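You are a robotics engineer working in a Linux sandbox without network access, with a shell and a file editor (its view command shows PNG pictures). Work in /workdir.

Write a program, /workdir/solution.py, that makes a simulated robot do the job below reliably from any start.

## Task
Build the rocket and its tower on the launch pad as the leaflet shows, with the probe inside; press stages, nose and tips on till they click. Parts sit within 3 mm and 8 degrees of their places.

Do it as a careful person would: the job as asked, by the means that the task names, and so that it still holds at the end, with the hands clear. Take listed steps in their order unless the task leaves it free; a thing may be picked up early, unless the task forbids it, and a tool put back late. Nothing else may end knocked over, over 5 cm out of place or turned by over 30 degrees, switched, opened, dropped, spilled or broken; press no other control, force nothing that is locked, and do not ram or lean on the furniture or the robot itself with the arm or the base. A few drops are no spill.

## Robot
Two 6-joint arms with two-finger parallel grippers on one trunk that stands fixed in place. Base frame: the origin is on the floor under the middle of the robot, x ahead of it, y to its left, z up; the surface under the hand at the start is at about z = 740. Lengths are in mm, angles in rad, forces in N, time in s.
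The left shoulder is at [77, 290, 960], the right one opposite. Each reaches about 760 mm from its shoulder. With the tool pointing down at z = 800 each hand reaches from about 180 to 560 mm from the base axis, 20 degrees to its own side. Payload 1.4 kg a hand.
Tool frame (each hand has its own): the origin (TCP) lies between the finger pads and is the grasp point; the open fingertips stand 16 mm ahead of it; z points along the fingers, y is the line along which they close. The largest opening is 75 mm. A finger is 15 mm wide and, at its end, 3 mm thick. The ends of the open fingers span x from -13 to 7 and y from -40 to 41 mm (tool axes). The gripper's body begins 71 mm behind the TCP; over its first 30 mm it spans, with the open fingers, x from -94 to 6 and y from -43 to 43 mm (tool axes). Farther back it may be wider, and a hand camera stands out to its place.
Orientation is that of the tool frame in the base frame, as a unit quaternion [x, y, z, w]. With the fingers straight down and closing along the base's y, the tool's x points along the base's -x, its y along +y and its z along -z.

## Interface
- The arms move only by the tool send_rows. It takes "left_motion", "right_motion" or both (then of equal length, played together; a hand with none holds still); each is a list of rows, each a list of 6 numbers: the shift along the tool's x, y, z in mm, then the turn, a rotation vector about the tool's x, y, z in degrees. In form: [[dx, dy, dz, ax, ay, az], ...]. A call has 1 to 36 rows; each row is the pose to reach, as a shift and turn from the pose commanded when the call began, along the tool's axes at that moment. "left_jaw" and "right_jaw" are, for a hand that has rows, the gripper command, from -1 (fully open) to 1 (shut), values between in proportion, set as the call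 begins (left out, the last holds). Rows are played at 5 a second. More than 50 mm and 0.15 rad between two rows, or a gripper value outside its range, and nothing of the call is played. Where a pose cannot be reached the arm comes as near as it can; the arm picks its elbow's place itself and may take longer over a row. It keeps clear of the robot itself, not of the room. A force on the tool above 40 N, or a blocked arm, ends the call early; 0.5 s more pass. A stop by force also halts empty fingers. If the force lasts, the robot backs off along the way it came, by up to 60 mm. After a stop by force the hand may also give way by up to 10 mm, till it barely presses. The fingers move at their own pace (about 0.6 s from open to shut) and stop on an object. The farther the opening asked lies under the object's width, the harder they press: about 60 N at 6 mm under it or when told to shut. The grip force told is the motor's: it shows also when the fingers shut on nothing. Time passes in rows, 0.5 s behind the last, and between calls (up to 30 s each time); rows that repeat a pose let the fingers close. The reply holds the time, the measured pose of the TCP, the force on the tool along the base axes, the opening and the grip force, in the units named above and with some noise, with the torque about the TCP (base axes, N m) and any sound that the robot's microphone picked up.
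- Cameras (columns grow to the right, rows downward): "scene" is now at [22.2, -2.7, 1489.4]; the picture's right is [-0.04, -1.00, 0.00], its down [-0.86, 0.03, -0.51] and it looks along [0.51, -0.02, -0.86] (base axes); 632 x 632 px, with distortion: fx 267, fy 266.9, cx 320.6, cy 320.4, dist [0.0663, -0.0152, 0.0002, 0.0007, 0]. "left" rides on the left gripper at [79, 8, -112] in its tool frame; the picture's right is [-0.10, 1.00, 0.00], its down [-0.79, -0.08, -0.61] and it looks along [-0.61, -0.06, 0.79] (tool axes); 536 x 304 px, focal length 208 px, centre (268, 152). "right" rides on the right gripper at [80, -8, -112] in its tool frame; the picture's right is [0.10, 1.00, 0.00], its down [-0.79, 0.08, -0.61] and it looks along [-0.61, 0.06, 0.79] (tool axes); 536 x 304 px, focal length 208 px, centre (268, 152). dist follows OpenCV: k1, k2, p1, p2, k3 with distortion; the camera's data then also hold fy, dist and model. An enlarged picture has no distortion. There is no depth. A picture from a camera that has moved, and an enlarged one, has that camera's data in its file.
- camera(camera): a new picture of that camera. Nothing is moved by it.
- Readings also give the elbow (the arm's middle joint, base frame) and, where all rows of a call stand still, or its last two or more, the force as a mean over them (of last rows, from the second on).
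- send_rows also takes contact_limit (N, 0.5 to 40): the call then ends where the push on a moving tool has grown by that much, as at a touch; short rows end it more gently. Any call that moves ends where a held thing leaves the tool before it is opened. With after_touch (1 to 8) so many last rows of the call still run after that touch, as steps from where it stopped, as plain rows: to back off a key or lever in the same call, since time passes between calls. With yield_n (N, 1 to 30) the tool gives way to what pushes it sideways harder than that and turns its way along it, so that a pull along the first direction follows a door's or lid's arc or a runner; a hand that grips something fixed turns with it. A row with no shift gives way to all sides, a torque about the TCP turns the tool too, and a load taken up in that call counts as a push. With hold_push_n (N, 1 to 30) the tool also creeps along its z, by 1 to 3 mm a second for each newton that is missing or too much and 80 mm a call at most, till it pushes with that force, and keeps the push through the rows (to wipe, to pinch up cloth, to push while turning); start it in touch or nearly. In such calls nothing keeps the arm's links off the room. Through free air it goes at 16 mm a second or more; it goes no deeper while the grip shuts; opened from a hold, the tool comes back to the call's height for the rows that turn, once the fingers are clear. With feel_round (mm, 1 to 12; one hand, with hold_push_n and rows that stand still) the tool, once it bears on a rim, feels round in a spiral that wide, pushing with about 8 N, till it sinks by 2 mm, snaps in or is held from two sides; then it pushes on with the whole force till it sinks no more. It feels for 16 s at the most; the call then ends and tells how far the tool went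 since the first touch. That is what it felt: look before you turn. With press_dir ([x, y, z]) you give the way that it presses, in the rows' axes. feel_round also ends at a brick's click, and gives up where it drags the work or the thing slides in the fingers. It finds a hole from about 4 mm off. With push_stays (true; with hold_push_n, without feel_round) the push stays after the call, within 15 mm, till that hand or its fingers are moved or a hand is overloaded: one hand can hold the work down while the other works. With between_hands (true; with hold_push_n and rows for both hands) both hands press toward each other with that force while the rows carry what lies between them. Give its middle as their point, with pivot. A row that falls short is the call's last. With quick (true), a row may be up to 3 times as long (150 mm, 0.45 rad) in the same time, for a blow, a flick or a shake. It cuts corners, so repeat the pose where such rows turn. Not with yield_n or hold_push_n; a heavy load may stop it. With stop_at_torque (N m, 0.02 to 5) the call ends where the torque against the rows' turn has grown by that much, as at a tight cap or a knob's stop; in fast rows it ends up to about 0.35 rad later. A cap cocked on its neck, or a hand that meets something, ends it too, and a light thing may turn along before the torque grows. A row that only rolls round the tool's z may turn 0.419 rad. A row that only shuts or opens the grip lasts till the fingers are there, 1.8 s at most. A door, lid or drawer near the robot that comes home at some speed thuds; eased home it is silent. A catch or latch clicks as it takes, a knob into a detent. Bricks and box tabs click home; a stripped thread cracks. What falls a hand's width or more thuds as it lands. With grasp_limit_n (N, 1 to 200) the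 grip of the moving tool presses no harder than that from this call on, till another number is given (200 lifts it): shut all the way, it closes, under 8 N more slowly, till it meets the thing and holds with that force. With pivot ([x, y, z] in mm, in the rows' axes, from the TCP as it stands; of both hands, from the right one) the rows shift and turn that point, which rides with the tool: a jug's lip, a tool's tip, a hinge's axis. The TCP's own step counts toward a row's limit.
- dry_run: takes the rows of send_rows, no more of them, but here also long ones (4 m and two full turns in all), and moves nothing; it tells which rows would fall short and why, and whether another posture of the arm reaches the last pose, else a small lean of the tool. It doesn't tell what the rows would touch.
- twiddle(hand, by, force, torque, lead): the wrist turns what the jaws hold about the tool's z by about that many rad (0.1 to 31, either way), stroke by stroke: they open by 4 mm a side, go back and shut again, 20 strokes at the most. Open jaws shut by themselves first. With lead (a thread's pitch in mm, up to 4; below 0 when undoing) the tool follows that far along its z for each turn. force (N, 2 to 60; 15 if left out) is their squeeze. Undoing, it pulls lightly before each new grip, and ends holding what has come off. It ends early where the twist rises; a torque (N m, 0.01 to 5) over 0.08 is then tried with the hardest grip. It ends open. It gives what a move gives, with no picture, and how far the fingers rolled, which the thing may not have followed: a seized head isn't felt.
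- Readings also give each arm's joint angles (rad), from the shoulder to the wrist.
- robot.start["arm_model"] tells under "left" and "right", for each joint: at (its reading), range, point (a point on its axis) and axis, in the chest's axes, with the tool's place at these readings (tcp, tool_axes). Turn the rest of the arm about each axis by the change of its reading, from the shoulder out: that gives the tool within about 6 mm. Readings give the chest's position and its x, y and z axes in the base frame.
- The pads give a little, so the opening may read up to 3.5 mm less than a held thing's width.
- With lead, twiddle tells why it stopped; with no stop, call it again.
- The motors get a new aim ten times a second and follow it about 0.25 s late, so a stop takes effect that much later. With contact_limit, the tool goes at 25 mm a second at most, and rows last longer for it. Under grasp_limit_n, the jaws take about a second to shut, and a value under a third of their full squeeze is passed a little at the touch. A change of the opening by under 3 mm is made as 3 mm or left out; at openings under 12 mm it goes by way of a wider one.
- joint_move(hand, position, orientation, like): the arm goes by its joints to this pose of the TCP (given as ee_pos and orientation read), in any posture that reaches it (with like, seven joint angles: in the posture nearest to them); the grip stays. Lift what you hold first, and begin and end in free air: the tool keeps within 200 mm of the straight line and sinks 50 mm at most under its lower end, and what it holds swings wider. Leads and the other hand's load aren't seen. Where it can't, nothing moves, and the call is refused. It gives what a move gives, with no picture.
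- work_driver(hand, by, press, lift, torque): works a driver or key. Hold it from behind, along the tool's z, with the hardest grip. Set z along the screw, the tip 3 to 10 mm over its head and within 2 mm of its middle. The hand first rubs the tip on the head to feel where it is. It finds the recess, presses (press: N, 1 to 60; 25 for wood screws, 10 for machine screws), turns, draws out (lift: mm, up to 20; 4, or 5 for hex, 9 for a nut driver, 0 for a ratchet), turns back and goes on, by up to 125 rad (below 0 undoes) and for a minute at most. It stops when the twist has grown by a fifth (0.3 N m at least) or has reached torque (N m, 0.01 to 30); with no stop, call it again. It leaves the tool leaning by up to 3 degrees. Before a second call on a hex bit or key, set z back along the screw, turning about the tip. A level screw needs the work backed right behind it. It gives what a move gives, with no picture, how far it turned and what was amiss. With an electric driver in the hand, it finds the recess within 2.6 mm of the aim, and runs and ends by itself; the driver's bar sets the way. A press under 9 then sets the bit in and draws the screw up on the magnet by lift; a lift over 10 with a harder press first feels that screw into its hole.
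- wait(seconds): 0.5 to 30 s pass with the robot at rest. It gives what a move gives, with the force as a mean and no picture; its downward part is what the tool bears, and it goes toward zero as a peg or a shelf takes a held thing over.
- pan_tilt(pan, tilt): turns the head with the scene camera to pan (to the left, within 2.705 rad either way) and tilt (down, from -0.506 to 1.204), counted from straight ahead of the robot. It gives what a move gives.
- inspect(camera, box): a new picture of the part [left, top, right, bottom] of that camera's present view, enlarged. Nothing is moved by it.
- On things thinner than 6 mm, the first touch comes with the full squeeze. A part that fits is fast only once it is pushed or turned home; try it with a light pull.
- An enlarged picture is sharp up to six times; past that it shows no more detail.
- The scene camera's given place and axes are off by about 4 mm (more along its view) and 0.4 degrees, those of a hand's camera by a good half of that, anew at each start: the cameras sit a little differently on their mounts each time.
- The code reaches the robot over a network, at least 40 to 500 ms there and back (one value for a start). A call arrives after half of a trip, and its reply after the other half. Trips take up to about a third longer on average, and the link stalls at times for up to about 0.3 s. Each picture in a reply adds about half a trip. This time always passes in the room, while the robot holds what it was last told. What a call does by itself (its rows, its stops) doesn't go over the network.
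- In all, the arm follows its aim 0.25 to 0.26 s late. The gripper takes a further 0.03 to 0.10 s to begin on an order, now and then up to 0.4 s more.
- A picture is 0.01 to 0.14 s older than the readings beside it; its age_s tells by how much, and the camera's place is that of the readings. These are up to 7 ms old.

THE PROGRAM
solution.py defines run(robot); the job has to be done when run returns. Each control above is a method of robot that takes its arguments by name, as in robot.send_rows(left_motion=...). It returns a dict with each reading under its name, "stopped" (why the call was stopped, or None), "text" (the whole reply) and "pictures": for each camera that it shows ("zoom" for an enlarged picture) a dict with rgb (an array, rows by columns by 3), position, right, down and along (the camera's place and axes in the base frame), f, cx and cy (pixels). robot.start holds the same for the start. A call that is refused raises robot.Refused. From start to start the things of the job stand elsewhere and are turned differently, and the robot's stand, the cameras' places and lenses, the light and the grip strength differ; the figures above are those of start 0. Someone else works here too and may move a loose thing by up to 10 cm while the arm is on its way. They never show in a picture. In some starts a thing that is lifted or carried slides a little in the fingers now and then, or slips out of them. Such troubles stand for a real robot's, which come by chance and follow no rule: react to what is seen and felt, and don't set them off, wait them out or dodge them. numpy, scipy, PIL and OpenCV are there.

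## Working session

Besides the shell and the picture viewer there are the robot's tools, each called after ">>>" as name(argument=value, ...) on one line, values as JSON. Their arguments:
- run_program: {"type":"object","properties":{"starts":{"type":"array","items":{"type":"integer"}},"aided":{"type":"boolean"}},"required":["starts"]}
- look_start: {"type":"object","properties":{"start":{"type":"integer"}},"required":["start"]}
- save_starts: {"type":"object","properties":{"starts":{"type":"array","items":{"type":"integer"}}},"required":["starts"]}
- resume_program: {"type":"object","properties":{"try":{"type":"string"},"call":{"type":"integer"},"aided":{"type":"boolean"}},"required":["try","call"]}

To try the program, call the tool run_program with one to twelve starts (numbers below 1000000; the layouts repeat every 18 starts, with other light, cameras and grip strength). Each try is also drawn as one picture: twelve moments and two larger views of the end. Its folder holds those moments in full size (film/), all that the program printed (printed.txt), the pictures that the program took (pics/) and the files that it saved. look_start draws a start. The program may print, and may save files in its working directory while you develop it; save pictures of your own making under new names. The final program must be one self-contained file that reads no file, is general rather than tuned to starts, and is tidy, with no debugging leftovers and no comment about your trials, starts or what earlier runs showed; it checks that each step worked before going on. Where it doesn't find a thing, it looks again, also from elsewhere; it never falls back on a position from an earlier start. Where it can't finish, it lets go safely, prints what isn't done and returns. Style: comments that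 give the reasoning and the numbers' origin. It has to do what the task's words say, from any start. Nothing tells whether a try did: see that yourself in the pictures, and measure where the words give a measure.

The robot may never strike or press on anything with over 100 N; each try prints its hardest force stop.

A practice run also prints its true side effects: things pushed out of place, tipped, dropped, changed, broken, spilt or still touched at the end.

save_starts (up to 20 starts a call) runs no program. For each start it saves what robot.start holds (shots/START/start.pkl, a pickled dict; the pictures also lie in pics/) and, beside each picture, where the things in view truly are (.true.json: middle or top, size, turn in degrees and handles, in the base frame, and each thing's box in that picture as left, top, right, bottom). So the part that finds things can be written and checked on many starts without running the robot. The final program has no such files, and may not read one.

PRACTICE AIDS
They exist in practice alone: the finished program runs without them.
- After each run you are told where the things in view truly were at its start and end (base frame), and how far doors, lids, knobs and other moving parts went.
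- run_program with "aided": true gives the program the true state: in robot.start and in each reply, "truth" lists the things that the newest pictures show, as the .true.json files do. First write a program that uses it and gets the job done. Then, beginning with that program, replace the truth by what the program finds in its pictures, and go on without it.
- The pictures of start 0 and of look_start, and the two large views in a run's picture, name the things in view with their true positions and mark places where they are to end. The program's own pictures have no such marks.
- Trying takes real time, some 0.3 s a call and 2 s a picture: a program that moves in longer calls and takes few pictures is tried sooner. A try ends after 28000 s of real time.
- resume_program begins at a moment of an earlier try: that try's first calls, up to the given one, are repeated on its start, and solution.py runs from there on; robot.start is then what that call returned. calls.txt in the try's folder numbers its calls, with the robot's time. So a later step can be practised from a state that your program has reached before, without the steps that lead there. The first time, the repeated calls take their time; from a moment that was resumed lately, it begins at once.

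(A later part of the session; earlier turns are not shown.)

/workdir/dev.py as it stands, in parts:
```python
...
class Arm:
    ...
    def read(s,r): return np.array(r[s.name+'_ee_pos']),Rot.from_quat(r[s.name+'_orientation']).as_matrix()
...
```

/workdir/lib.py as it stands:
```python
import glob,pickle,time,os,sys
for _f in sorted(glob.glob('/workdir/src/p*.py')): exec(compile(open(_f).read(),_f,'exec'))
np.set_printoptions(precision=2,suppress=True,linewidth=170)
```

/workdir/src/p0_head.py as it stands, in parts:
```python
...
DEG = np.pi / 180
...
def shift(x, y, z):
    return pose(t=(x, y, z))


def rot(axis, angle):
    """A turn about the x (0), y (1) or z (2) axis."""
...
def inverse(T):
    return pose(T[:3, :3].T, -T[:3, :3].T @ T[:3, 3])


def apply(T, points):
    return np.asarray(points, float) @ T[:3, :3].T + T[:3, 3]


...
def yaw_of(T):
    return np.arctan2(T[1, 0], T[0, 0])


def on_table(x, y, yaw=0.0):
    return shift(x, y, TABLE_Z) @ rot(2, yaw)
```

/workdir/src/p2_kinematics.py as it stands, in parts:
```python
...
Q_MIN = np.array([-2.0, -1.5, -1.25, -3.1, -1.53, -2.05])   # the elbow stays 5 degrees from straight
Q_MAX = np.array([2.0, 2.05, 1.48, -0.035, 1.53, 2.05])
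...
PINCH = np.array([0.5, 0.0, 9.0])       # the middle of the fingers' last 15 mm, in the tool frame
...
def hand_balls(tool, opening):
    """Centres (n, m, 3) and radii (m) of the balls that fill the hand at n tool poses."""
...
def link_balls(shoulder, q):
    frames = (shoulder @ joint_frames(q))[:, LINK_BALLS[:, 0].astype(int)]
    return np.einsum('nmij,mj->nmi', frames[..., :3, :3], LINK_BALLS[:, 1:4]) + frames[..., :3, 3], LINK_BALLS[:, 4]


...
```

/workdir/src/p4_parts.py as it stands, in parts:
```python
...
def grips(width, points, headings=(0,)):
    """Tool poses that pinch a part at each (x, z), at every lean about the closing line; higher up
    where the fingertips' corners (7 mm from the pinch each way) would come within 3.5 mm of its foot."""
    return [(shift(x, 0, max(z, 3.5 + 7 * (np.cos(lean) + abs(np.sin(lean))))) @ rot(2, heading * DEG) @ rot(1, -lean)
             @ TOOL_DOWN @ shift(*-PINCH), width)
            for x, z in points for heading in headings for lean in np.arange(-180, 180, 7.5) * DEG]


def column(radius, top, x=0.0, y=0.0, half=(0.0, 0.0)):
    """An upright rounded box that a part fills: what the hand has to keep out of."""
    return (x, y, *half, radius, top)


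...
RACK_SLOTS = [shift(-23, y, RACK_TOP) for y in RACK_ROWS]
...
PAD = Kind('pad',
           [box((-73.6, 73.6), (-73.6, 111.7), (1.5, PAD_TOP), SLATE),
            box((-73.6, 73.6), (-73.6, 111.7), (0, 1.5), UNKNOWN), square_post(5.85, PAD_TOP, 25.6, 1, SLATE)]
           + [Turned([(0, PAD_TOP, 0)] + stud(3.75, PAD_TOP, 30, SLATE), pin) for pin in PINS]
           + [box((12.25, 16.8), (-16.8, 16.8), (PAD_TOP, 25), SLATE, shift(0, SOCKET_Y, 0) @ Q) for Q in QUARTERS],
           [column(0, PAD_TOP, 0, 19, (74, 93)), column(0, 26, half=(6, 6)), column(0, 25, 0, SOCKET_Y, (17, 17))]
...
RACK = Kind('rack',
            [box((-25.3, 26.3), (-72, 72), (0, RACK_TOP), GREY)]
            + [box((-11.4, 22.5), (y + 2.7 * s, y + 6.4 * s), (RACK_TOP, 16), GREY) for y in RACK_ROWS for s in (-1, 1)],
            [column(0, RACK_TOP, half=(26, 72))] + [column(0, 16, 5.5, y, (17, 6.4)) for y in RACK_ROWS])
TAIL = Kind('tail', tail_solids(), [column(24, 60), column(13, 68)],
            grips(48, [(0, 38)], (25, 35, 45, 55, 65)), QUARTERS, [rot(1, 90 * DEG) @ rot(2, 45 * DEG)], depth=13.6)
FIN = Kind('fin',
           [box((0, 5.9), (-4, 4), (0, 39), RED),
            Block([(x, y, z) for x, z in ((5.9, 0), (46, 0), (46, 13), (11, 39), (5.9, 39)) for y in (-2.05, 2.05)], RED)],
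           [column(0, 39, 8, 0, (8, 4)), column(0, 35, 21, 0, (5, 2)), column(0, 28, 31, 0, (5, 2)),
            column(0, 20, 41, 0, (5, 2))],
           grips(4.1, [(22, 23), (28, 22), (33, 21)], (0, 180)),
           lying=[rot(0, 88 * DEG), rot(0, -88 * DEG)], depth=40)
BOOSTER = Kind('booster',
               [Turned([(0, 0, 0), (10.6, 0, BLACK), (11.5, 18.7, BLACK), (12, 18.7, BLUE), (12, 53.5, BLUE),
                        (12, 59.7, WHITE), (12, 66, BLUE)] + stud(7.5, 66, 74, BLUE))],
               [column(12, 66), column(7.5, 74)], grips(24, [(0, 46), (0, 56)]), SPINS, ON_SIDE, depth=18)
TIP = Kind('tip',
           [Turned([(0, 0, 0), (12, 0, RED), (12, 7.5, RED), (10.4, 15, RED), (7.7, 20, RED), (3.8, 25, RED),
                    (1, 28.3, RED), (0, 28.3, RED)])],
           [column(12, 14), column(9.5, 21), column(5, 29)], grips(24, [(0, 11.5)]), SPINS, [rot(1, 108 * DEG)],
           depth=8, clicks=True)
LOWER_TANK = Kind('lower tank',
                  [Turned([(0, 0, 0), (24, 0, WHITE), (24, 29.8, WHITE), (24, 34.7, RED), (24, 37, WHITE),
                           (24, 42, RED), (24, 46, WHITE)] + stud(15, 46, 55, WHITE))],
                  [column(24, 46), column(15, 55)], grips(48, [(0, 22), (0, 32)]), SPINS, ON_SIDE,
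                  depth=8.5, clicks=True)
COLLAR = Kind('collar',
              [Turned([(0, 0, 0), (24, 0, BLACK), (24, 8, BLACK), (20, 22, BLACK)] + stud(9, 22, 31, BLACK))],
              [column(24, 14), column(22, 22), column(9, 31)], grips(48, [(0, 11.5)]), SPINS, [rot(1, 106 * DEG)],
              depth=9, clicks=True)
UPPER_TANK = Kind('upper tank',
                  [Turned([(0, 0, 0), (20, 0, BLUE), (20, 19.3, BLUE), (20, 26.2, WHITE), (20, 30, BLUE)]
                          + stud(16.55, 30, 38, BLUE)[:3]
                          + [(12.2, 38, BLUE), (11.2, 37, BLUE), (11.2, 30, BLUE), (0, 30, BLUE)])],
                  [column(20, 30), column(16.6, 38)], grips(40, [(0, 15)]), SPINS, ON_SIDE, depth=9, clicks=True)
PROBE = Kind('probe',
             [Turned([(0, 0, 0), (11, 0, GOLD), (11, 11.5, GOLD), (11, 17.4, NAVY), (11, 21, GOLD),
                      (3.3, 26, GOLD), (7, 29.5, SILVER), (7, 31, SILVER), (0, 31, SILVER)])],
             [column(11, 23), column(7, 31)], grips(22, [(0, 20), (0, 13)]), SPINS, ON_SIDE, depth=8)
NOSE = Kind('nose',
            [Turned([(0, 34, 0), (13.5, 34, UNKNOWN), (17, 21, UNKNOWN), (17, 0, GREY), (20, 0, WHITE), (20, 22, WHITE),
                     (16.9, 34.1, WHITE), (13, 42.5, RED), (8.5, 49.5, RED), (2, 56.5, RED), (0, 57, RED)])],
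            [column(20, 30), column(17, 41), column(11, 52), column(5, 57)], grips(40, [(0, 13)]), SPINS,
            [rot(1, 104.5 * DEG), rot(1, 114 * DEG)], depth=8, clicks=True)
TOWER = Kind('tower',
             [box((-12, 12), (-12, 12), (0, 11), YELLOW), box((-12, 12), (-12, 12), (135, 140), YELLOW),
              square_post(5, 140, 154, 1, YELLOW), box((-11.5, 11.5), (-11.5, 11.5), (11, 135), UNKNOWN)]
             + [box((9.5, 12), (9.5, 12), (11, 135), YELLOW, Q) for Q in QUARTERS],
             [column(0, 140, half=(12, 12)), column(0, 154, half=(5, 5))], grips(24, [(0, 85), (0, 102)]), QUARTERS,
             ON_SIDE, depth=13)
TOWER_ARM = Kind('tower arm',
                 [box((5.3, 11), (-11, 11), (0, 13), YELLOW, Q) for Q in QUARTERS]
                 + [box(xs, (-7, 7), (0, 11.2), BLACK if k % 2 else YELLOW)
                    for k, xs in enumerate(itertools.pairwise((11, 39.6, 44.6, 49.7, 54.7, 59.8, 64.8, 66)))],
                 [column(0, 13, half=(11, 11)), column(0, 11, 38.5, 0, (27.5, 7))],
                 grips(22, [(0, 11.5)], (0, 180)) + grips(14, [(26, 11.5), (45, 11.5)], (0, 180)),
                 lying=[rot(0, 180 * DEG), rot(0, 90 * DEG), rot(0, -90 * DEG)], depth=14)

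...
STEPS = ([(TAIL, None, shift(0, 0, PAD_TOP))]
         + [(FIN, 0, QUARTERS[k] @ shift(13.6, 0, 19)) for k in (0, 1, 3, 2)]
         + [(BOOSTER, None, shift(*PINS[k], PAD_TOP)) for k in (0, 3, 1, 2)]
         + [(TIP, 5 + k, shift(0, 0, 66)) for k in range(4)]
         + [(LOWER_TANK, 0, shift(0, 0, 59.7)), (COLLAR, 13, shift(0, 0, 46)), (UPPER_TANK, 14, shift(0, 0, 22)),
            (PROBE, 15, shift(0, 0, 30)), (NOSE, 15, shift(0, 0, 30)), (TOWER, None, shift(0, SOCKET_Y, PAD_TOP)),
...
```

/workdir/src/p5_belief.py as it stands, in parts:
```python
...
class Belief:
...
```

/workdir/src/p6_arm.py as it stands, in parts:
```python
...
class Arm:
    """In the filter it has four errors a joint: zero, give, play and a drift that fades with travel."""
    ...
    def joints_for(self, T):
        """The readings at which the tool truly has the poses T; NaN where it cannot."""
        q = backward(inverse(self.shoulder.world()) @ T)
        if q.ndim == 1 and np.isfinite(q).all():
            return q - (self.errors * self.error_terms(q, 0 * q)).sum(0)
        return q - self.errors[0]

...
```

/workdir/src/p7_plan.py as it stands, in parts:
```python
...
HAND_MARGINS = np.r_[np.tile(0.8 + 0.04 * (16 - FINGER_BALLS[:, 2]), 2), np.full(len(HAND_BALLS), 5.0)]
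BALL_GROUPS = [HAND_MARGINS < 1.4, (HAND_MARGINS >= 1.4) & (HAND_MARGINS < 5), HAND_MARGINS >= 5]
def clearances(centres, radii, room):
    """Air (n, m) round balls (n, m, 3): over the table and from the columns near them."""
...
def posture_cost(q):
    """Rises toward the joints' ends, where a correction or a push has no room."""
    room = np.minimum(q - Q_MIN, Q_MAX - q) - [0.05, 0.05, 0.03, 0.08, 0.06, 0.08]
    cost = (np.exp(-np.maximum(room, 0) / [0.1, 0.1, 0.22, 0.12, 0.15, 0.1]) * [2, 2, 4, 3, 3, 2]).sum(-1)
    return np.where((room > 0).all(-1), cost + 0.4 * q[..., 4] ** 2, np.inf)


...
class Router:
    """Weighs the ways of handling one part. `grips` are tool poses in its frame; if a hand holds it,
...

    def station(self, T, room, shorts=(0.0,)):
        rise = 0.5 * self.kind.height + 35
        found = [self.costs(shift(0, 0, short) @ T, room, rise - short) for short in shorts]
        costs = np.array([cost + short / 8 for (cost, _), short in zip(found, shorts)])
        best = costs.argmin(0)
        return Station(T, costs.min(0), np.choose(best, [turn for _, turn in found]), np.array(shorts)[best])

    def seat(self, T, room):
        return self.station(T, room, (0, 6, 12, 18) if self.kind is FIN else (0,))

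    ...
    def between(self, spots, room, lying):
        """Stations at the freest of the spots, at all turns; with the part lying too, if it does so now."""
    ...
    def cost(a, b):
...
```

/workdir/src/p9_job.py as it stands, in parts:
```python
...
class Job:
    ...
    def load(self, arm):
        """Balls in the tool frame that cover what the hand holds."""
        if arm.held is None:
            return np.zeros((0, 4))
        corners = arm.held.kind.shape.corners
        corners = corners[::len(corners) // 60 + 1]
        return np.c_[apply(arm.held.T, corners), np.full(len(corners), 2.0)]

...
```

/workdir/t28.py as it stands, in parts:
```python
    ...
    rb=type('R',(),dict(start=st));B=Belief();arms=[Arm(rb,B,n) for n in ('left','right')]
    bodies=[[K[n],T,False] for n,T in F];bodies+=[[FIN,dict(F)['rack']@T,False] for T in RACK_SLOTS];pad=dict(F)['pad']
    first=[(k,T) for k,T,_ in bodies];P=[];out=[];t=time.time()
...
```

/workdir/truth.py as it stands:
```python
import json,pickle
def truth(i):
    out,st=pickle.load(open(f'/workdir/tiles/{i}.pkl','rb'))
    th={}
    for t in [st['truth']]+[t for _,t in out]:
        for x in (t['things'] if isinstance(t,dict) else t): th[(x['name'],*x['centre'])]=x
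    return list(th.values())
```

```bash
cd /workdir && ls runs | tail -5; ls runs/$(ls runs | tail -1) | head; ls tmp | head -100; python3 - <<'E'
import pickle,glob
import numpy as np
for f in sorted(glob.glob('tiles/found*.pkl'),key=lambda s:int(s[11:-4])):
    F,C,S=pickle.load(open(f,'rb'))
    print(f[11:-4],len(F),len(C),len(S),' '.join('%s(%.0f,%.0f%s)'%(n[:4]+n[-1],T[0,3],T[1,3],'' if T[2,2]>.99 else ' L%.1f'%T[2,2]) for n,T in F if n in('pad','rack','tower arm','nose','tower','tail')))
E
```

```text
014_start31
014_start32
015_start33
015_start34
015_start35
calls.txt
film
film.png
pics
printed.txt
solution.py
tiles.pkl
a.png
a.txt
b.png
b.txt
c0.png
c1.png
c10.png
c11.png
c12.png
c13.png
c15.png
c16.png
c17.png
c2.png
c3.png
c5.png
c6.png
c8.png
c9.png
cams0.pkl
cams0b.pkl
m.png
nose.png
o0.pkl
objs0.pkl
tip.png
tower.png
v0.pkl
v1.pkl
0 18 43 1633 padd(510,-73) rackk(368,-39) tower(558,143) taill(324,260) nosee(695,149 L-0.3) towem(656,-7)
1 18 54 1792 padd(462,-79) rackk(264,-93) tower(390,130) taill(573,201) towem(497,-252) nosee(576,-53 L-0.3)
2 18 12 1560 padd(544,-25) rackk(379,-9) tower(586,156) taill(400,266) nosee(610,379 L-0.3) towem(521,-167)
3 18 37 1619 padd(513,-72) rackk(373,-77) tower(606,114) taill(397,360) nosee(531,165 L-0.4) towem(522,-208)Traceback (most recent call last):
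  File "<stdin>", line 4, in <module>
ValueError: too many values to unpack (expected 3)
```

View /workdir/tmp/c0.png

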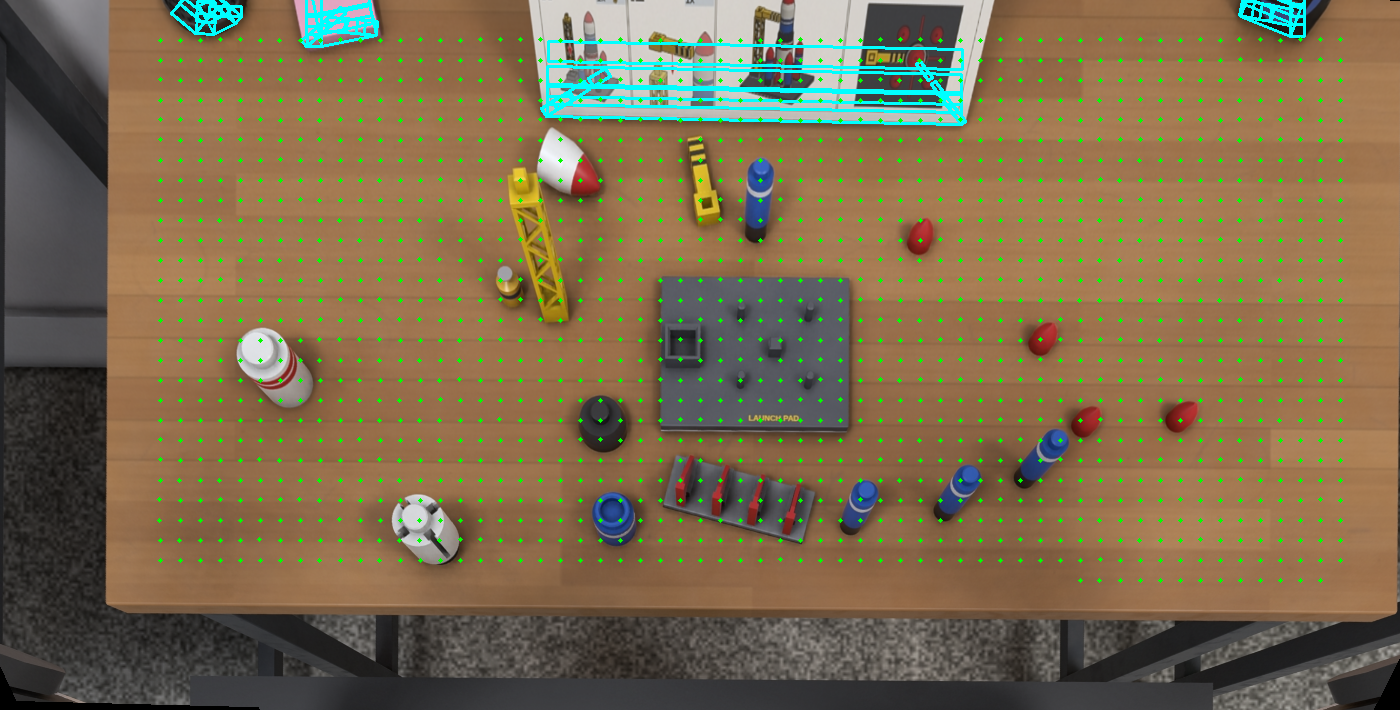

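```bash
cd /workdir && export OMP_NUM_THREADS=1 && python3 - <<'E'
from lib import *
for i in (0,1,2,3,5,6,8,9,10,11,12,13,15,16,17):
    F,C,S=pickle.load(open(f'tiles/found{i}.pkl','rb'))
    print(i,len(F),len(C),len(S),' '.join('%s(%.0f,%.0f,%.0f%s)'%(n[:4]+n[-1],T[0,3],T[1,3],np.degrees(yaw_of(T)),'' if T[2,2]>.99 else ' L%.1f'%T[2,2]) for n,T in F if n in('pad','rack','tower arm','nose','tower','tail')))
for k in (FIN,TOWER_ARM,TIP,NOSE,TAIL,TOWER,PROBE,COLLAR):
    print(k.name,len(k.grips))
G=FIN.grips
print([(round(float(apply(g,PINCH)[0])),round(float(np.degrees(np.arctan2(g[0,2],-g[2,2])))),int(g[1,1]>0)) for g in G])
G=TOWER_ARM.grips
print([(round(float(apply(g,PINCH)[0])),round(float(apply(g,PINCH)[2]),1),round(float(np.degrees(np.arctan2(g[0,2],-g[2,2])))),int(g[1,1]>0)) for g in G if g[1,1]>0])
E
```

```text
0 18 43 1633 padd(510,-73,-0) rackk(368,-39,-15) tower(558,143,4) taill(324,260,39) nosee(695,149,64 L-0.3) towem(656,-7,11)
1 18 54 1792 padd(462,-79,0) rackk(264,-93,3) tower(390,130,58) taill(573,201,15) towem(497,-252,-78) nosee(576,-53,100 L-0.3)
2 18 12 1560 padd(544,-25,-0) rackk(379,-9,5) tower(586,156,75) taill(400,266,62) nosee(610,379,92 L-0.3) towem(521,-167,-142)
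3 18 37 1619 padd(513,-72,0) rackk(373,-77,9) tower(606,114,62) taill(397,360,79) nosee(531,165,34 L-0.4) towem(522,-208,-33)
5 18 11 1450 padd(558,-120,0) rackk(380,-90,0) taill(679,-110,-2) tower(626,93,17) nosee(421,213,-14 L-0.4) towem(466,-317,-8)
6 18 46 1647 padd(515,35,-0) rackk(350,181,-3) taill(438,409,33) tower(670,158,34) nosee(650,-8,-156 L-0.4) towem(532,-129,-69)
8 18 38 1792 padd(463,-71,0) rackk(316,-37,13) tower(475,118,16) taill(352,295,81) towem(535,-323,171 L-1.0) nosee(557,97,-59 L-0.3)
9 18 12 1525 padd(556,25,-0) rackk(384,41,6) tower(561,232,80) taill(695,152,59) nosee(396,219,-74 L-0.3) towem(492,-112,8)
10 18 36 1647 padd(512,24,-0) rackk(340,87,-23) tower(456,193,74) taill(424,337,56) nosee(533,428,88 L-0.4) towem(553,-198,175 L-1.0)
11 18 18 1546 padd(569,-25,0) tower(666,201,72) rackk(381,-79,14) taill(346,133,59) nosee(639,315,142 L-0.3) towem(630,-164,-64)
12 18 27 1653 padd(514,-17,-0) tower(529,156,57) rackk(355,-45,6) taill(642,120,79) nosee(570,413,80 L-0.4) towem(553,-467,-175)
13 16 15 1236 padd(564,29,-1) rackk(438,102,-1) taill(575,343,78) tower(693,200,26) nosee(716,323,-41 L-0.4) towem(646,-93,173)
15 18 8 1522 padd(557,-19,-1) rackk(437,-60,-3) tower(521,129,75) taill(390,145,-3) nosee(448,234,-13 L-0.4) towem(377,-234,-89)
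16 18 42 1759 padd(463,-80,0) rackk(314,-35,-14) taill(423,303,27) tower(520,139,18) nosee(376,203,-136 L-0.3) towem(456,-335,62)
17 16 22 1274 padd(566,31,0) rackk(426,59,2) tower(585,208,62) taill(496,234,20) nosee(674,183,-136 L-0.3) towem(586,-138,155)
fin 90
tower arm 214
tip 48
nose 48
tail 240
tower 74
probe 96
collar 48
[(28, -135, 1), (28, -128, 1), (28, -120, 1), (28, -112, 1), (28, -105, 1), (28, -98, 1), (28, -90, 1), (28, -82, 1), (28, -75, 1), (28, -68, 1), (28, -60, 1), (28, -53, 1), (28, -45, 1), (28, -38, 1), (28, -30, 1), (28, -23, 1), (28, -15, 1), (28, -7, 1), (28, 0, 1), (28, 7, 1), (28, 15, 1), (28, 180, 0), (28, 172, 0), (28, -45, 0), (28, -53, 0), (28, -60, 0), (28, -68, 0), (28, -75, 0), (28, -82, 0), (28, -90, 0), (28, -98, 0), (28, -105, 0), (28, -112, 0), (28, -120, 0), (28, -128, 0), (28, -135, 0), (28, -142, 0), (28, -150, 0), (28, -158, 0), (28, -165, 0), (28, -172, 0), (33, -150, 1), (33, -142, 1), (33, -135, 1), (33, -128, 1), (33, -120, 1), (33, -112, 1), (33, -105, 1), (33, -98, 1), (33, -90, 1), (33, -82, 1), (33, -75, 1), (33, -68, 1), (33, -60, 1), (33, -53, 1), (33, -45, 1), (33, -38, 1), (33, -30, 1), (33, -23, 1), (33, -15, 1), (33, -7, 1), (33, 0, 1), (33, 7, 1), (33, 15, 1), (33, 23, 1), (33, 30, 1), (33, 180, 0), (33, 172, 0), (33, 165, 0), (33, 158, 0), (33, -30, 0), (33, -38, 0), (33, -45, 0), (33, -53, 0), (33, -60, 0), (33, -68, 0), (33, -75, 0), (33, -82, 0), (33, -90, 0), (33, -98, 0), (33, -105, 0), (33, -112, 0), (33, -120, 0), (33, -128, 0), (33, -135, 0), (33, -142, 0), (33, -150, 0), (33, -158, 0), (33, -165, 0), (33, -172, 0)]
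[(0, 11.5, -180, 1), (0, 11.5, -172, 1), (0, 11.5, -165, 1), (0, 11.5, -158, 1), (0, 11.5, -150, 1), (0, 11.5, -142, 1), (0, 11.5, -135, 1), (0, 11.5, -128, 1), (0, 11.5, -120, 1), (0, 11.5, -112, 1), (0, 11.5, -90, 1), (0, 11.5, -82, 1), (0, 12.1, -75, 1), (0, 12.6, -68, 1), (0, 13.1, -60, 1), (0, 13.3, -53, 1), (0, 13.4, -45, 1), (0, 13.3, -38, 1), (0, 13.1, -30, 1), (0, 12.6, -23, 1), (0, 12.1, -15, 1), (0, 11.5, -7, 1), (0, 11.5, 0, 1), (0, 11.5, 7, 1), (0, 12.1, 15, 1), (0, 12.6, 23, 1), (0, 13.1, 30, 1), (0, 13.3, 38, 1), (0, 13.4, 45, 1), (0, 13.3, 53, 1), (0, 13.1, 60, 1), (0, 12.6, 68, 1), (0, 12.1, 75, 1), (0, 11.5, 82, 1), (0, 11.5, 90, 1), (0, 11.5, 98, 1), (0, 11.5, 105, 1), (0, 11.5, 112, 1), (0, 11.5, 120, 1), (0, 11.5, 128, 1), (0, 11.5, 135, 1), (0, 11.5, 142, 1), (0, 11.5, 150, 1), (0, 11.5, 158, 1), (0, 11.5, 165, 1), (0, 11.5, 172, 1), (26, 11.5, -150, 1), (26, 11.5, -142, 1), (26, 11.5, -135, 1), (26, 11.5, -128, 1), (26, 11.5, -120, 1), (26, 11.5, -112, 1), (26, 11.5, -105, 1), (26, 11.5, -98, 1), (26, 11.5, -90, 1), (26, 11.5, -82, 1), (26, 12.1, -75, 1), (26, 12.6, -68, 1), (26, 13.1, -60, 1), (26, 13.3, -53, 1), (26, 13.4, -45, 1), (26, 13.3, -38, 1), (26, 13.1, -30, 1), (26, 12.6, -23, 1), (26, 12.1, -15, 1), (26, 11.5, -7, 1), (26, 11.5, 0, 1), (26, 11.5, 7, 1), (26, 12.1, 15, 1), (26, 12.6, 23, 1), (26, 13.1, 30, 1), (26, 13.3, 38, 1), (26, 13.4, 45, 1), (26, 13.3, 53, 1), (45, 11.5, -172, 1), (45, 11.5, -165, 1), (45, 11.5, -158, 1), (45, 11.5, -150, 1), (45, 11.5, -142, 1), (45, 11.5, -135, 1), (45, 11.5, -128, 1), (45, 11.5, -120, 1), (45, 11.5, -112, 1), (45, 11.5, -105, 1), (45, 11.5, -98, 1), (45, 11.5, -90, 1), (45, 11.5, -82, 1), (45, 12.1, -75, 1), (45, 12.6, -68, 1), (45, 13.1, -60, 1), (45, 13.3, -53, 1), (45, 13.4, -45, 1), (45, 13.3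, -38, 1), (45, 13.1, -30, 1), (45, 12.6, -23, 1), (45, 12.1, -15, 1), (45, 11.5, -7, 1), (45, 11.5, 0, 1), (45, 11.5, 7, 1), (45, 12.1, 15, 1), (45, 12.6, 23, 1), (45, 13.1, 30, 1), (45, 13.3, 38, 1), (45, 13.4, 45, 1), (45, 13.3, 53, 1), (45, 13.1, 60, 1), (45, 12.6, 68, 1), (45, 12.1, 75, 1)]
```

```bash
cd /workdir && export OMP_NUM_THREADS=1 && python3 - <<'E'
import re
p='src/p4_parts.py';s=open(p).read()
s=s.replace("""           [column(0, 39, 8, 0, (8, 4)), column(0, 35, 21, 0, (5, 2)), column(0, 28, 31, 0, (5, 2)),
            column(0, 20, 41, 0, (5, 2))],
           grips(4.1, [(22, 23), (28, 22), (33, 21)], (0, 180)),""","""           [column(0, 39, 3, 0, (3, 4))] + [column(0, top, x, 0, (5, 2)) for x, top in ((11, 39), (21, 35), (31, 28), (41, 20))],
           grips(4.1, [(22, 23), (28, 22), (33, 21.5)], (0, 180)),""")
s=s.replace("lying=[rot(0, 180 * DEG), rot(0, 90 * DEG), rot(0, -90 * DEG)], depth=14)","lying=[rot(0, 90 * DEG), rot(0, -90 * DEG)], depth=14)")
open(p,'w').write(s)
p='src/p7_plan.py';s=open(p).read()
s=s.replace("""    def station(self, T, room, shorts=(0.0,)):
        rise = 0.5 * self.kind.height + 35
""","""    def station(self, T, room, rise=None, shorts=(0.0,)):
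        rise = rise or 0.5 * self.kind.height + 25
""").replace("return self.station(T, room, (0, 6, 12, 18) if self.kind is FIN else (0,))","return self.station(T, room, self.kind.depth + 10, (0, 6, 12, 18) if self.kind is FIN else (0,))")
open(p,'w').write(s)
E
sed -i "s/bodies=\[\[K\[n\],T,False\] for n,T in F\];/F=[(n,on_table(*T[:2,3],yaw_of(T)) if n=='tower arm' else T) for n,T in F];bodies=[[K[n],T,False] for n,T in F];/" t28.py
(python3 t28.py 0 1 2 3 5 6 8 9 > tmp/a.txt 2>&1 &  python3 t28.py 10 11 12 13 15 16 17 > tmp/b.txt 2>&1; wait); cat tmp/a.txt tmp/b.txt
```

```text
0 4s taill 1L30; finn 2R23 s0; finn 2R23 s0; finn 2R0 s0; finn inf [via 7, early 7; s1 e0]; boosr 1R30; boosr 1R22; boosr 0R23; boosr 1R45; tipp 1R30; tipp 1R30; tipp 1R23; tipp 1R30; lowek 1L38; collr 1R30; uppek 0R30; probe 4L45; nosee inf [via 19, early 19; s8 e0]; tower 1L30; towem inf [via inf, early inf; sinf e1]
1 4s finn inf [via 7, early 7; s1 e0]; nosee 13R-30 [via 15, early 13; s2 e0]
2 2s finn inf [via 7, early 8; s0 e0]; towem inf [via 10, early 10; s1 e1]
3 3s finn inf [via 7, early 8; s0 e0]; nosee 9L-32; towem inf [via 10, early 10; s1 e1]
5 3s finn inf [via 7, early 7; s0 e0]; tipp inf [via 18, early 18; s1 e0]; nosee 11R-33; towem inf [via inf, early inf; s1 e2]
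6 4s finn inf [via 8, early 8; s1 e1]; nosee inf [via 15, early 15; s2 e0]; towem inf [via 9, early 9; s1 e1]
8 2s finn inf [via 7, early 7; s0 e0]; nosee 12L52
9 2s finn inf [via 8, early 8; s0 e0]
10 3s finn inf [via 8, early 8; s1 e0]; towem inf [via 9, early 9; s1 e1]
11 4s finn inf [via 9, early 9; s0 e1]; finn inf [via 8, early 8; s0 e1]; finn inf [via 7, early 7; s0 e0]; nosee inf [via 12, early 13; s0 e1]; towem inf [via inf, early inf; sinf e2]
12 2s finn inf [via 7, early 7; s0 e0]; towem inf [via 9, early 9; s1 e1]
13 3s finn 11L-15 s0; finn inf [via 10, early 10; s1 e1]; finn inf [via 8, early 8; s0 e0]; nosee inf [via 15, early 15; s2 e0]; towem inf [via inf, early inf; s1 e2]
15 4s finn inf [via 8, early 8; s0 e1]; finn inf [via 7, early 7; s0 e1]; tipp inf [via inf, early inf; sinf e0]; nosee 12R-33 [via 12, early 12; s0 e0]; towem inf [via 17, early 17; s1 e2]
16 3s finn inf [via 8, early 8; s0 e0]; towem inf [via 9, early 9; s1 e0]
17 2s finn 11L-15 s0; finn inf [via 10, early 10; s0 e1]; finn inf [via 7, early 7; s0 e0]; nosee inf [via inf, early 16; sinf e0]; towem inf [via inf, early inf; s1 e2]
```

```bash
cd /workdir && export OMP_NUM_THREADS=1 && cat > t29.py <<'E'
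from lib import *
K={k.name:k for k in (PAD,RACK,TOWER,TAIL,LOWER_TANK,NOSE,UPPER_TANK,COLLAR,TOWER_ARM,PROBE,BOOSTER,TIP)}
def load(i):
    F,C,spots=pickle.load(open(f'tiles/found{i}.pkl','rb'));st=pickle.load(open(f'shots/{i}/start.pkl','rb'))
    rb=type('R',(),dict(start=st));B=Belief();arms=[Arm(rb,B,n) for n in ('left','right')]
    F=[(n,on_table(*T[:2,3],yaw_of(T)) if n=='tower arm' else T) for n,T in F]
    return arms,[(K[n],T) for n,T in F]+[(FIN,dict(F)['rack']@T) for T in RACK_SLOTS],C,spots
def dbg(arms,k,T,room,rise,n=4):
    tools=(T@k.alike[:,None]@k.grips).reshape(-1,4,4);W=np.tile(k.widths,len(k.alike))
    for arm in arms:
        q=arm.joints_for(tools)
        with np.errstate(invalid='ignore'): pc=posture_cost(q);pr=posture_cost(arm.joints_for(shift(0,0,rise)@tools))
        ok=np.flatnonzero(np.isfinite(q).all(1)&(q>Q_MIN-.1).all(1)&(q<Q_MAX+.1).all(1))
        if not len(ok): continue
        ce,ra=hand_balls(tools[ok],W[ok]+10);air=clearances(ce,ra+HAND_MARGINS,room);la=clearances(*link_balls(arm.base,q[ok]),room)
        for m in np.argsort(-np.minimum(air.min(1),la.min(1)-12))[:n]:
            j=ok[m];print(' ',arm.name,'lean',round(np.degrees(np.arctan2(-tools[j,2,0],-tools[j,2,2]))),apply(inverse(T)@tools[j],PINCH),q[j],'pc %.1f %.1f'%(pc[j],pr[j]),'air',np.array([air[m,g].min() for g in BALL_GROUPS]),air[m].argmin(),'link',la[m].min().round(),la[m].argmin())
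if __name__=='__main__':
  for i,name,j in ((0,'tower arm',0),(11,'tower arm',0),(15,'tip',0),(17,'nose',0)):
    arms,B,C,spots=load(i);k=K[name];b=max([b for b in B if b[0] is k],key=lambda b:b[1][0,3])
    print(i,name,b[1][:3,3]);dbg(arms,k,b[1],np.vstack([x[0].room(x[1]) for x in B if x is not b]+[C]),.5*k.height+25)
  for i in (5,13):
    arms,B,C,spots=load(i);k=TOWER_ARM;b=[b for b in B if b[0] is k][0];R=Router(arms,k);pad=B[0][1];P=[]
    for kk,h,place in STEPS: P.append((pad if h is None else P[h])@place)
    room=np.vstack([s[0].room(T) for s,T in zip(STEPS[:-1],P)]+[C,PAD.room(pad)])
    e=R.seat(P[-1],room);s=R.station(b[1],room)
    for nm,st in(('s',s),('e',e)):
        print(i,nm,[('LR'[a],round(apply(k.grips[g],PINCH)[0]),int(k.grips[g][1,1]>0),round(np.degrees(np.arctan2(-k.grips[g][2,0],-k.grips[g][2,2]))),round(st.cost[a,g])) for a,g in zip(*np.nonzero(np.isfinite(st.cost)))])
    sts=R.between(spots,room,[]);print(sorted({tuple(x.T[:2,3].round()) for x in sts}))
E
python3 t29.py
```

```text
0 tower arm [655.78  -6.75 740.  ]
  left lean 53 [ 0.    0.   13.31] [-0.59  1.54 -1.23 -1.06  0.59  0.54] pc inf inf air [  2.92  -8.11 -12.71] 92 link 88.0 2
  left lean 60 [ 0.    0.   13.06] [-0.61  1.37 -0.79 -1.46  0.67  0.48] pc 0.8 0.7 air [  2.86  -6.79 -24.  ] 92 link 89.0 2
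  left lean 68 [ 0.    0.   12.65] [-0.63  1.35 -0.61 -1.76  0.74  0.39] pc 0.5 0.5 air [  2.76  -5.17 -40.82] 92 link 66.0 1
  left lean 68 [45.   -0.   12.65] [-0.58  1.6  -1.15 -1.51  0.69  0.35] pc 3.1 2.1 air [  2.76  -5.61 -40.82] 92 link 65.0 2
  right lean 45 [ 0.   0.  13.4] [ 0.5   1.36 -0.9  -1.21 -0.22 -0.23] pc 1.0 1.1 air [ 2.95 -7.88  4.54] 68 link 100.0 2
  right lean 53 [ 0.    0.   13.31] [ 0.51  1.24 -0.57 -1.56 -0.26 -0.2 ] pc 0.2 0.2 air [  2.92  -8.11 -12.71] 92 link 99.0 2
  right lean 53 [26.    0.   13.31] [ 0.5   1.4  -0.9  -1.39 -0.25 -0.19] pc 1.0 1.0 air [  2.92  -8.94 -12.77] 92 link 87.0 1
  right lean 60 [ 0.    0.   13.06] [ 0.52  1.2  -0.38 -1.84 -0.29 -0.17] pc 0.1 0.1 air [  2.86  -6.79 -24.  ] 92 link 85.0 1
11 tower arm [ 629.71 -164.24  740.  ]
  left lean 75 [ 0.   -0.   12.07] [-0.57  1.69 -1.18 -1.77 -0.53 -0.16] pc 3.5 1.7 air [  2.63 -13.98 -60.68] 92 link 38.0 1
  left lean 82 [-0.   0.  11.5] [-0.56  1.69 -1.05 -2.06 -0.56 -0.08] pc 2.1 1.1 air [  2.62 -13.98 -79.7 ] 92 link 11.0 1
  left lean 90 [ 0.  -0.  11.5] [-0.55  1.81 -1.15 -2.23 -0.57 -0.  ] pc 3.3 1.2 air [  2.47 -14.13 -97.  ] 92 link -16.0 1
15 tip [707.3  -43.42 740.  ]
  left lean 68 [-0.    0.   12.65] [-0.44  1.54 -0.99 -1.72 -0.24 -0.1 ] pc 1.4 1.0 air [  2.76   8.34 -40.82] 92 link -10.0 0
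  left lean 68 [-0.    0.   12.65] [-0.56  1.61 -1.13 -1.63  0.36  0.16] pc 2.8 1.6 air [  2.76   8.34 -40.82] 92 link 51.0 8
  left lean 68 [ 0.    0.   12.65] [-0.48  1.5  -0.9  -1.78 -0.04 -0.02] pc 1.0 0.7 air [  2.76   8.34 -40.82] 92 link 8.0 0
  left lean 68 [-0.    0.   12.65] [-0.52  1.52 -0.94 -1.75  0.16  0.07] pc 1.1 0.8 air [  2.76   8.34 -40.82] 92 link 29.0 0
  right lean 53 [-0.    0.   13.31] [ 0.38  1.42 -0.93 -1.4  -0.03 -0.02] pc 1.1 1.1 air [  2.92  12.37 -12.51] 92 link 63.0 1
  right lean 53 [-0.    0.   13.31] [ 0.42  1.45 -1.   -1.35 -0.19 -0.15] pc 1.5 1.5 air [  2.92  12.37 -12.7 ] 92 link 71.0 1
  right lean 53 [-0.    0.   13.31] [ 0.32  1.52 -1.16 -1.24  0.3   0.24] pc 3.1 3.2 air [  2.92  12.37 -20.05] 92 link 59.0 1
  right lean 60 [-0.    0.   13.06] [ 0.27  1.46 -0.94 -1.48  0.51  0.33] pc 1.2 1.1 air [  2.86  10.47 -20.62] 92 link 43.0 1
17 nose [673.64 183.36 764.9 ]
  left lean 45 [ 0. -0. 13.] [-0.28  1.32 -0.89 -0.99  0.62  0.99] pc 1.0 1.5 air [6.81 8.52 4.29] 74 link 29.0 1
  left lean -23 [-0.  0. 13.] [-0.31  1.44 -1.12 -0.65  0.29 -2.03] pc inf inf air [7.04 3.26 3.33] 71 link 36.0 1
  left lean 22 [-0. -0. 13.] [-0.16  1.44 -1.21 -0.72  0.16  1.04] pc 3.8 inf air [ 3.39  7.28 -1.81] 74 link 23.0 1
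  left lean 13 [-0. -0. 13.] [-0.09  1.27 -0.82 -1.01 -0.06  1.08] pc 0.7 1.0 air [ 0.29  7.82 -3.01] 74 link 22.0 1
5 s [('R', 0, 1, -15, 4), ('R', 0, 1, -7, 2), ('R', 0, 1, 0, 1), ('R', 0, 1, 7, 1), ('R', 0, 1, 15, 1), ('R', 0, 1, 23, 1), ('R', 0, 1, 30, 1), ('R', 0, 1, 38, 1), ('R', 0, 1, 45, 1), ('R', 26, 1, -7, 2), ('R', 26, 1, 0, 1), ('R', 26, 1, 7, 1), ('R', 26, 1, 15, 1), ('R', 26, 1, 23, 1), ('R', 26, 1, 30, 1), ('R', 26, 1, 38, 1), ('R', 26, 1, 45, 1), ('R', 45, 1, -7, 5), ('R', 45, 1, 0, 1), ('R', 45, 1, 7, 1), ('R', 45, 1, 15, 1), ('R', 45, 1, 23, 1), ('R', 45, 1, 30, 1), ('R', 45, 1, 38, 1), ('R', 45, 1, 45, 1)]
5 e [('L', 0, 1, 60, 2), ('L', 0, 1, 68, 3), ('L', 0, 1, 75, 3), ('L', 0, 1, 82, 4), ('L', 0, 1, 90, 5), ('L', 0, 1, 98, 8), ('L', 45, 1, 60, 3), ('L', 45, 1, 68, 2), ('L', 45, 1, 75, 3)]
[(np.float64(350.0), np.float64(-100.0)), (np.float64(350.0), np.float64(-0.0)), (np.float64(370.0), np.float64(-200.0)), (np.float64(430.0), np.float64(-300.0)), (np.float64(430.0), np.float64(100.0)), (np.float64(430.0), np.float64(200.0)), (np.float64(430.0), np.float64(300.0)), (np.float64(530.0), np.float64(120.0))]
13 s [('R', 0, 0, 38, 2), ('R', 0, 0, 45, 1), ('R', 26, 0, 30, 2), ('R', 26, 0, 38, 1), ('R', 26, 0, 45, 2), ('R', 45, 0, 30, 1), ('R', 45, 0, 38, 1), ('R', 45, 0, 45, 1)]
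13 e [('L', 0, 1, 53, 5), ('L', 0, 1, 60, 3), ('L', 0, 1, 68, 3), ('L', 0, 1, 75, 5), ('L', 0, 1, 82, 7), ('L', 0, 0, -53, 7), ('L', 0, 0, -45, 6), ('L', 0, 0, -38, 6), ('L', 26, 1, 53, 3), ('L', 45, 1, 53, 3), ('L', 45, 1, 60, 2), ('L', 45, 1, 68, 3), ('L', 45, 1, 75, 4)]
[(np.float64(430.0), np.float64(260.0)), (np.float64(430.0), np.float64(360.0)), (np.float64(430.0), np.float64(480.0)), (np.float64(490.0), np.float64(-160.0)), (np.float64(530.0), np.float64(-260.0)), (np.float64(530.0), np.float64(260.0)), (np.float64(530.0), np.float64(360.0)), (np.float64(590.0), np.float64(-180.0))]
```

```bash
cd /workdir && python3 - <<'E'
from truth import truth
import numpy as np
t=truth(15);print([x for x in t if 'tip' in x['name']][:1])
for i in range(18):
    o=[]
    for x in truth(i):
        if any(k in x['name'] for k in('tip','tower arm','collar','upper','probe','nose','booster','lower','tail')):
            c=x['centre'];d=np.hypot(c[0]-60,abs(c[1])-300)
            if d>615:o.append('%s(%.0f,%.0f) %.0f'%(x['name'],c[0],c[1],d))
    print(i,[(round(x['centre'][0]),round(x['centre'][1])) for x in truth(i) if 'pad' in x['name']][:1],sorted(set(o)))
E
```

```text
[]
0 [] ['nose cone(682,130) 645', 'side booster(638,-51) 629', 'tower arm(683,4) 690']
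1 [] []
2 [] []
3 [] ['side booster(621,-9) 632']
4 [] []
5 [] ['rocket tail(683,-109) 652', 'side booster(698,-396) 645']
6 [] ['nose cone(668,-1) 678']
7 [] []
8 [] []
9 [] ['rocket tail(698,159) 653']
10 [] []
11 [] ['side booster(679,21) 679']
12 [] []
13 [] ['nose cone(690,340) 631', 'side booster(690,-45) 680']
14 [] ['side booster(658,-42) 651', 'upper tank(676,74) 656']
15 [] ['upper tank(720,227) 664']
16 [] []
17 [] ['nose cone(687,202) 635', 'side booster(732,-44) 719']
```

```bash
cd /workdir && python3 - <<'E'
from truth import truth
import numpy as np,pickle
print(sorted({x['name'] for i in range(18) for x in truth(i)}))
for x in truth(15): print(x['name'],x['centre'],x.get('size'))
F=pickle.load(open('tiles/found15.pkl','rb'))[0]
print([(n,T[:3,3].round()) for n,T in F if n in('tip','booster','pad')])
E
```

```text
['launch tower', 'lower tank', 'nose cone', 'rocket fin', 'rocket tail', 'side booster', 'space probe', 'tapered collar', 'tower arm', 'upper tank']
rocket tail [390.0, 144.0, 774.0] [48.0, 48.0, 68.0]
rocket fin [441.0, -7.0, 766.0] [46.0, 8.0, 40.0]
rocket fin [440.0, -43.0, 766.0] [46.0, 8.0, 40.0]
rocket fin [439.0, -79.0, 766.0] [46.0, 8.0, 40.0]
rocket fin [438.0, -115.0, 766.0] [46.0, 8.0, 40.0]
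space probe [416.0, 59.0, 755.0] [22.0, 22.0, 31.0]
side booster [621.0, -240.0, 777.0] [24.0, 24.0, 74.0]
side booster [333.0, -45.0, 777.0] [24.0, 24.0, 74.0]
side booster [583.0, -133.0, 777.0] [24.0, 24.0, 74.0]
side booster [555.0, -246.0, 777.0] [24.0, 24.0, 74.0]
launch tower [522.0, 131.0, 817.0] [24.0, 24.0, 154.0]
tower arm [383.0, -267.0, 746.0] [77.0, 22.0, 13.0]
lower tank [486.0, 377.0, 767.0] [48.0, 48.0, 55.0]
tapered collar [651.0, 310.0, 755.0] [48.0, 48.0, 31.0]
upper tank [720.0, 227.0, 759.0] [40.0, 40.0, 38.0]
nose cone [421.0, 239.0, 758.0] [40.0, 40.0, 57.0]
[('pad', array([557., -19., 740.])), ('booster', array([ 614., -238.,  740.])), ('booster', array([ 577., -133.,  740.])), ('booster', array([ 549., -245.,  740.])), ('tip', array([707., -43., 740.])), ('tip', array([ 486., -253.,  740.])), ('booster', array([331., -43., 740.])), ('tip', array([ 419., -271.,  740.])), ('tip', array([ 402., -171.,  740.]))]
```

View /workdir/tmp/c15.png

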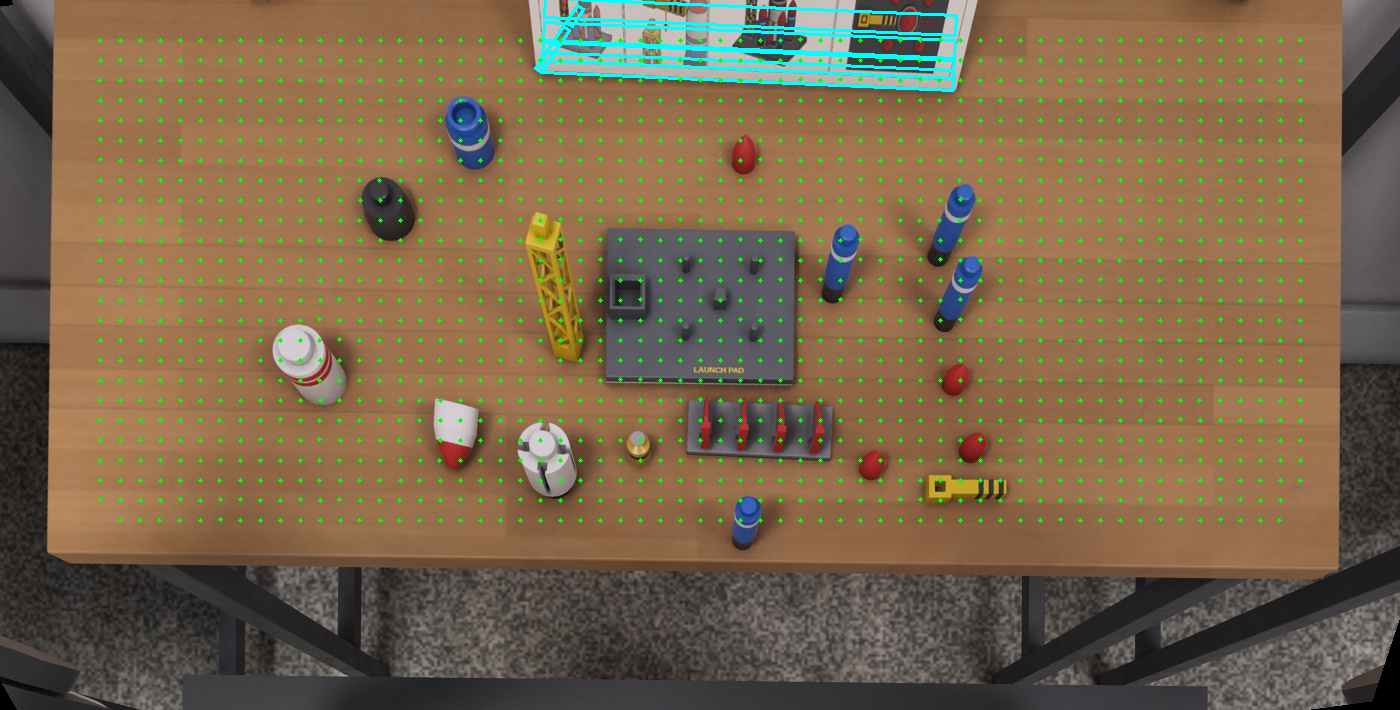

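```bash
cd /workdir && ls runs | tr '\n' ' '; D=$(ls -d runs/012*); ls $D; grep -n -i "heard\|block" $D/log.txt | cut -c1-330 | head; grep -n -i "block" -B3 -A2 $D/calls.txt | cut -c1-260 | head -30; cat bak/body012.py
```

```text
002_start0 003_start0 004_start0 005_start0 005_start1 005_start2 005_start3 005_start4 005_start5 006_start0 007_start0 008_start0 009_start0 010_start0 011_start1 011_start2 012_start0 013_start18 013_start19 013_start20 014_start21 014_start22 014_start23 014_start24 014_start25 014_start26 014_start27 014_start28 014_start29 014_start30 014_start31 014_start32 015_start33 015_start34 015_start35 calls.txt
film
film.png
log.txt
ov
pics
printed.txt
solution.py
198:    level [-0.76 -0.99  0.67] [-0.64 -0.02  0.73] F [-0.9, -2.3, 14.1] ['heard: snap']
248:    level [ 0.03 -3.75 -6.46] [-0.66  0.44 -0.76] F [0.8, 0.6, 20.9] ['heard: snap']
251:    level [ 1.28 -0.05 -0.45] [-0.18 -0.27 -0.56] F [-0.7, 0.6, 4.0] ['stops so far: 1', 'stopped in row 4 (left hand): the arm was blocked; the commanded pose is now the measured one']
def run(robot):
    job=Job(robot)
    K=dict(pad=PAD,tail=TAIL,lower=LOWER_TANK,collar=COLLAR,upper=UPPER_TANK,probe=PROBE,tower=TOWER,arm=TOWER_ARM,nose=NOSE,rack=RACK,booster=BOOSTER,fin=FIN,tip=TIP)
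    for n,T in pickle.load(open('/workdir/tmp/objs0.pkl','rb')): job.add(K[n],T,spread((.02,.02,0.01 if K[n].round else 1),(1,1,.1)))
    job.clutter=np.array([[770,0,0,30,400,0,1050.]])
    for arm in job.arms: job.calibrate(arm)
    pad=job.bodies[0];get=lambda k:[b for b in job.bodies if b.kind is k and not b.built]
    def do(b,host,place):
        room=job.room(b);k=b.kind
        a=Station(job.arms,k,b.world(),room,50);e=Station(job.arms,k,host.world()@place,room,k.depth+25,(0,6,12,18) if k is FIN else (0,))
        c,(i,g)=best_move(a,e);arm=job.arms[i]
        DEV.log('==',k.name,c,arm.name,'lean',np.degrees(np.arctan2(-k.grips[g][2,0],-k.grips[g][2,2])),'short',e.short[i,g],round(time.time()-DEV.t0))
        if not np.isfinite(c): return
        if not job.pick(arm,b,k.alike[a.turn[i,g]]@k.grips[g],k.widths[g]): raise SystemExit
        job.insert(arm,b,host,place@k.alike[e.turn[i,g]]@inverse(k.alike[a.turn[i,g]]),e.short[i,g])
    tail=get(TAIL)[0];do(tail,pad,shift(0,0,12))
    do(get(FIN)[0],tail,inverse(pose(tail.T[:3,:3]))@shift(13.8,0,20))
    bo=get(BOOSTER)[-1];do(bo,pad,shift(*PINS[2],12))
    do(get(TIP)[0],bo,shift(0,0,66))
    do(get(LOWER_TANK)[0],tail,shift(0,0,59.5))
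    job.travel(job.arms[0],job.arms[0].park)
```

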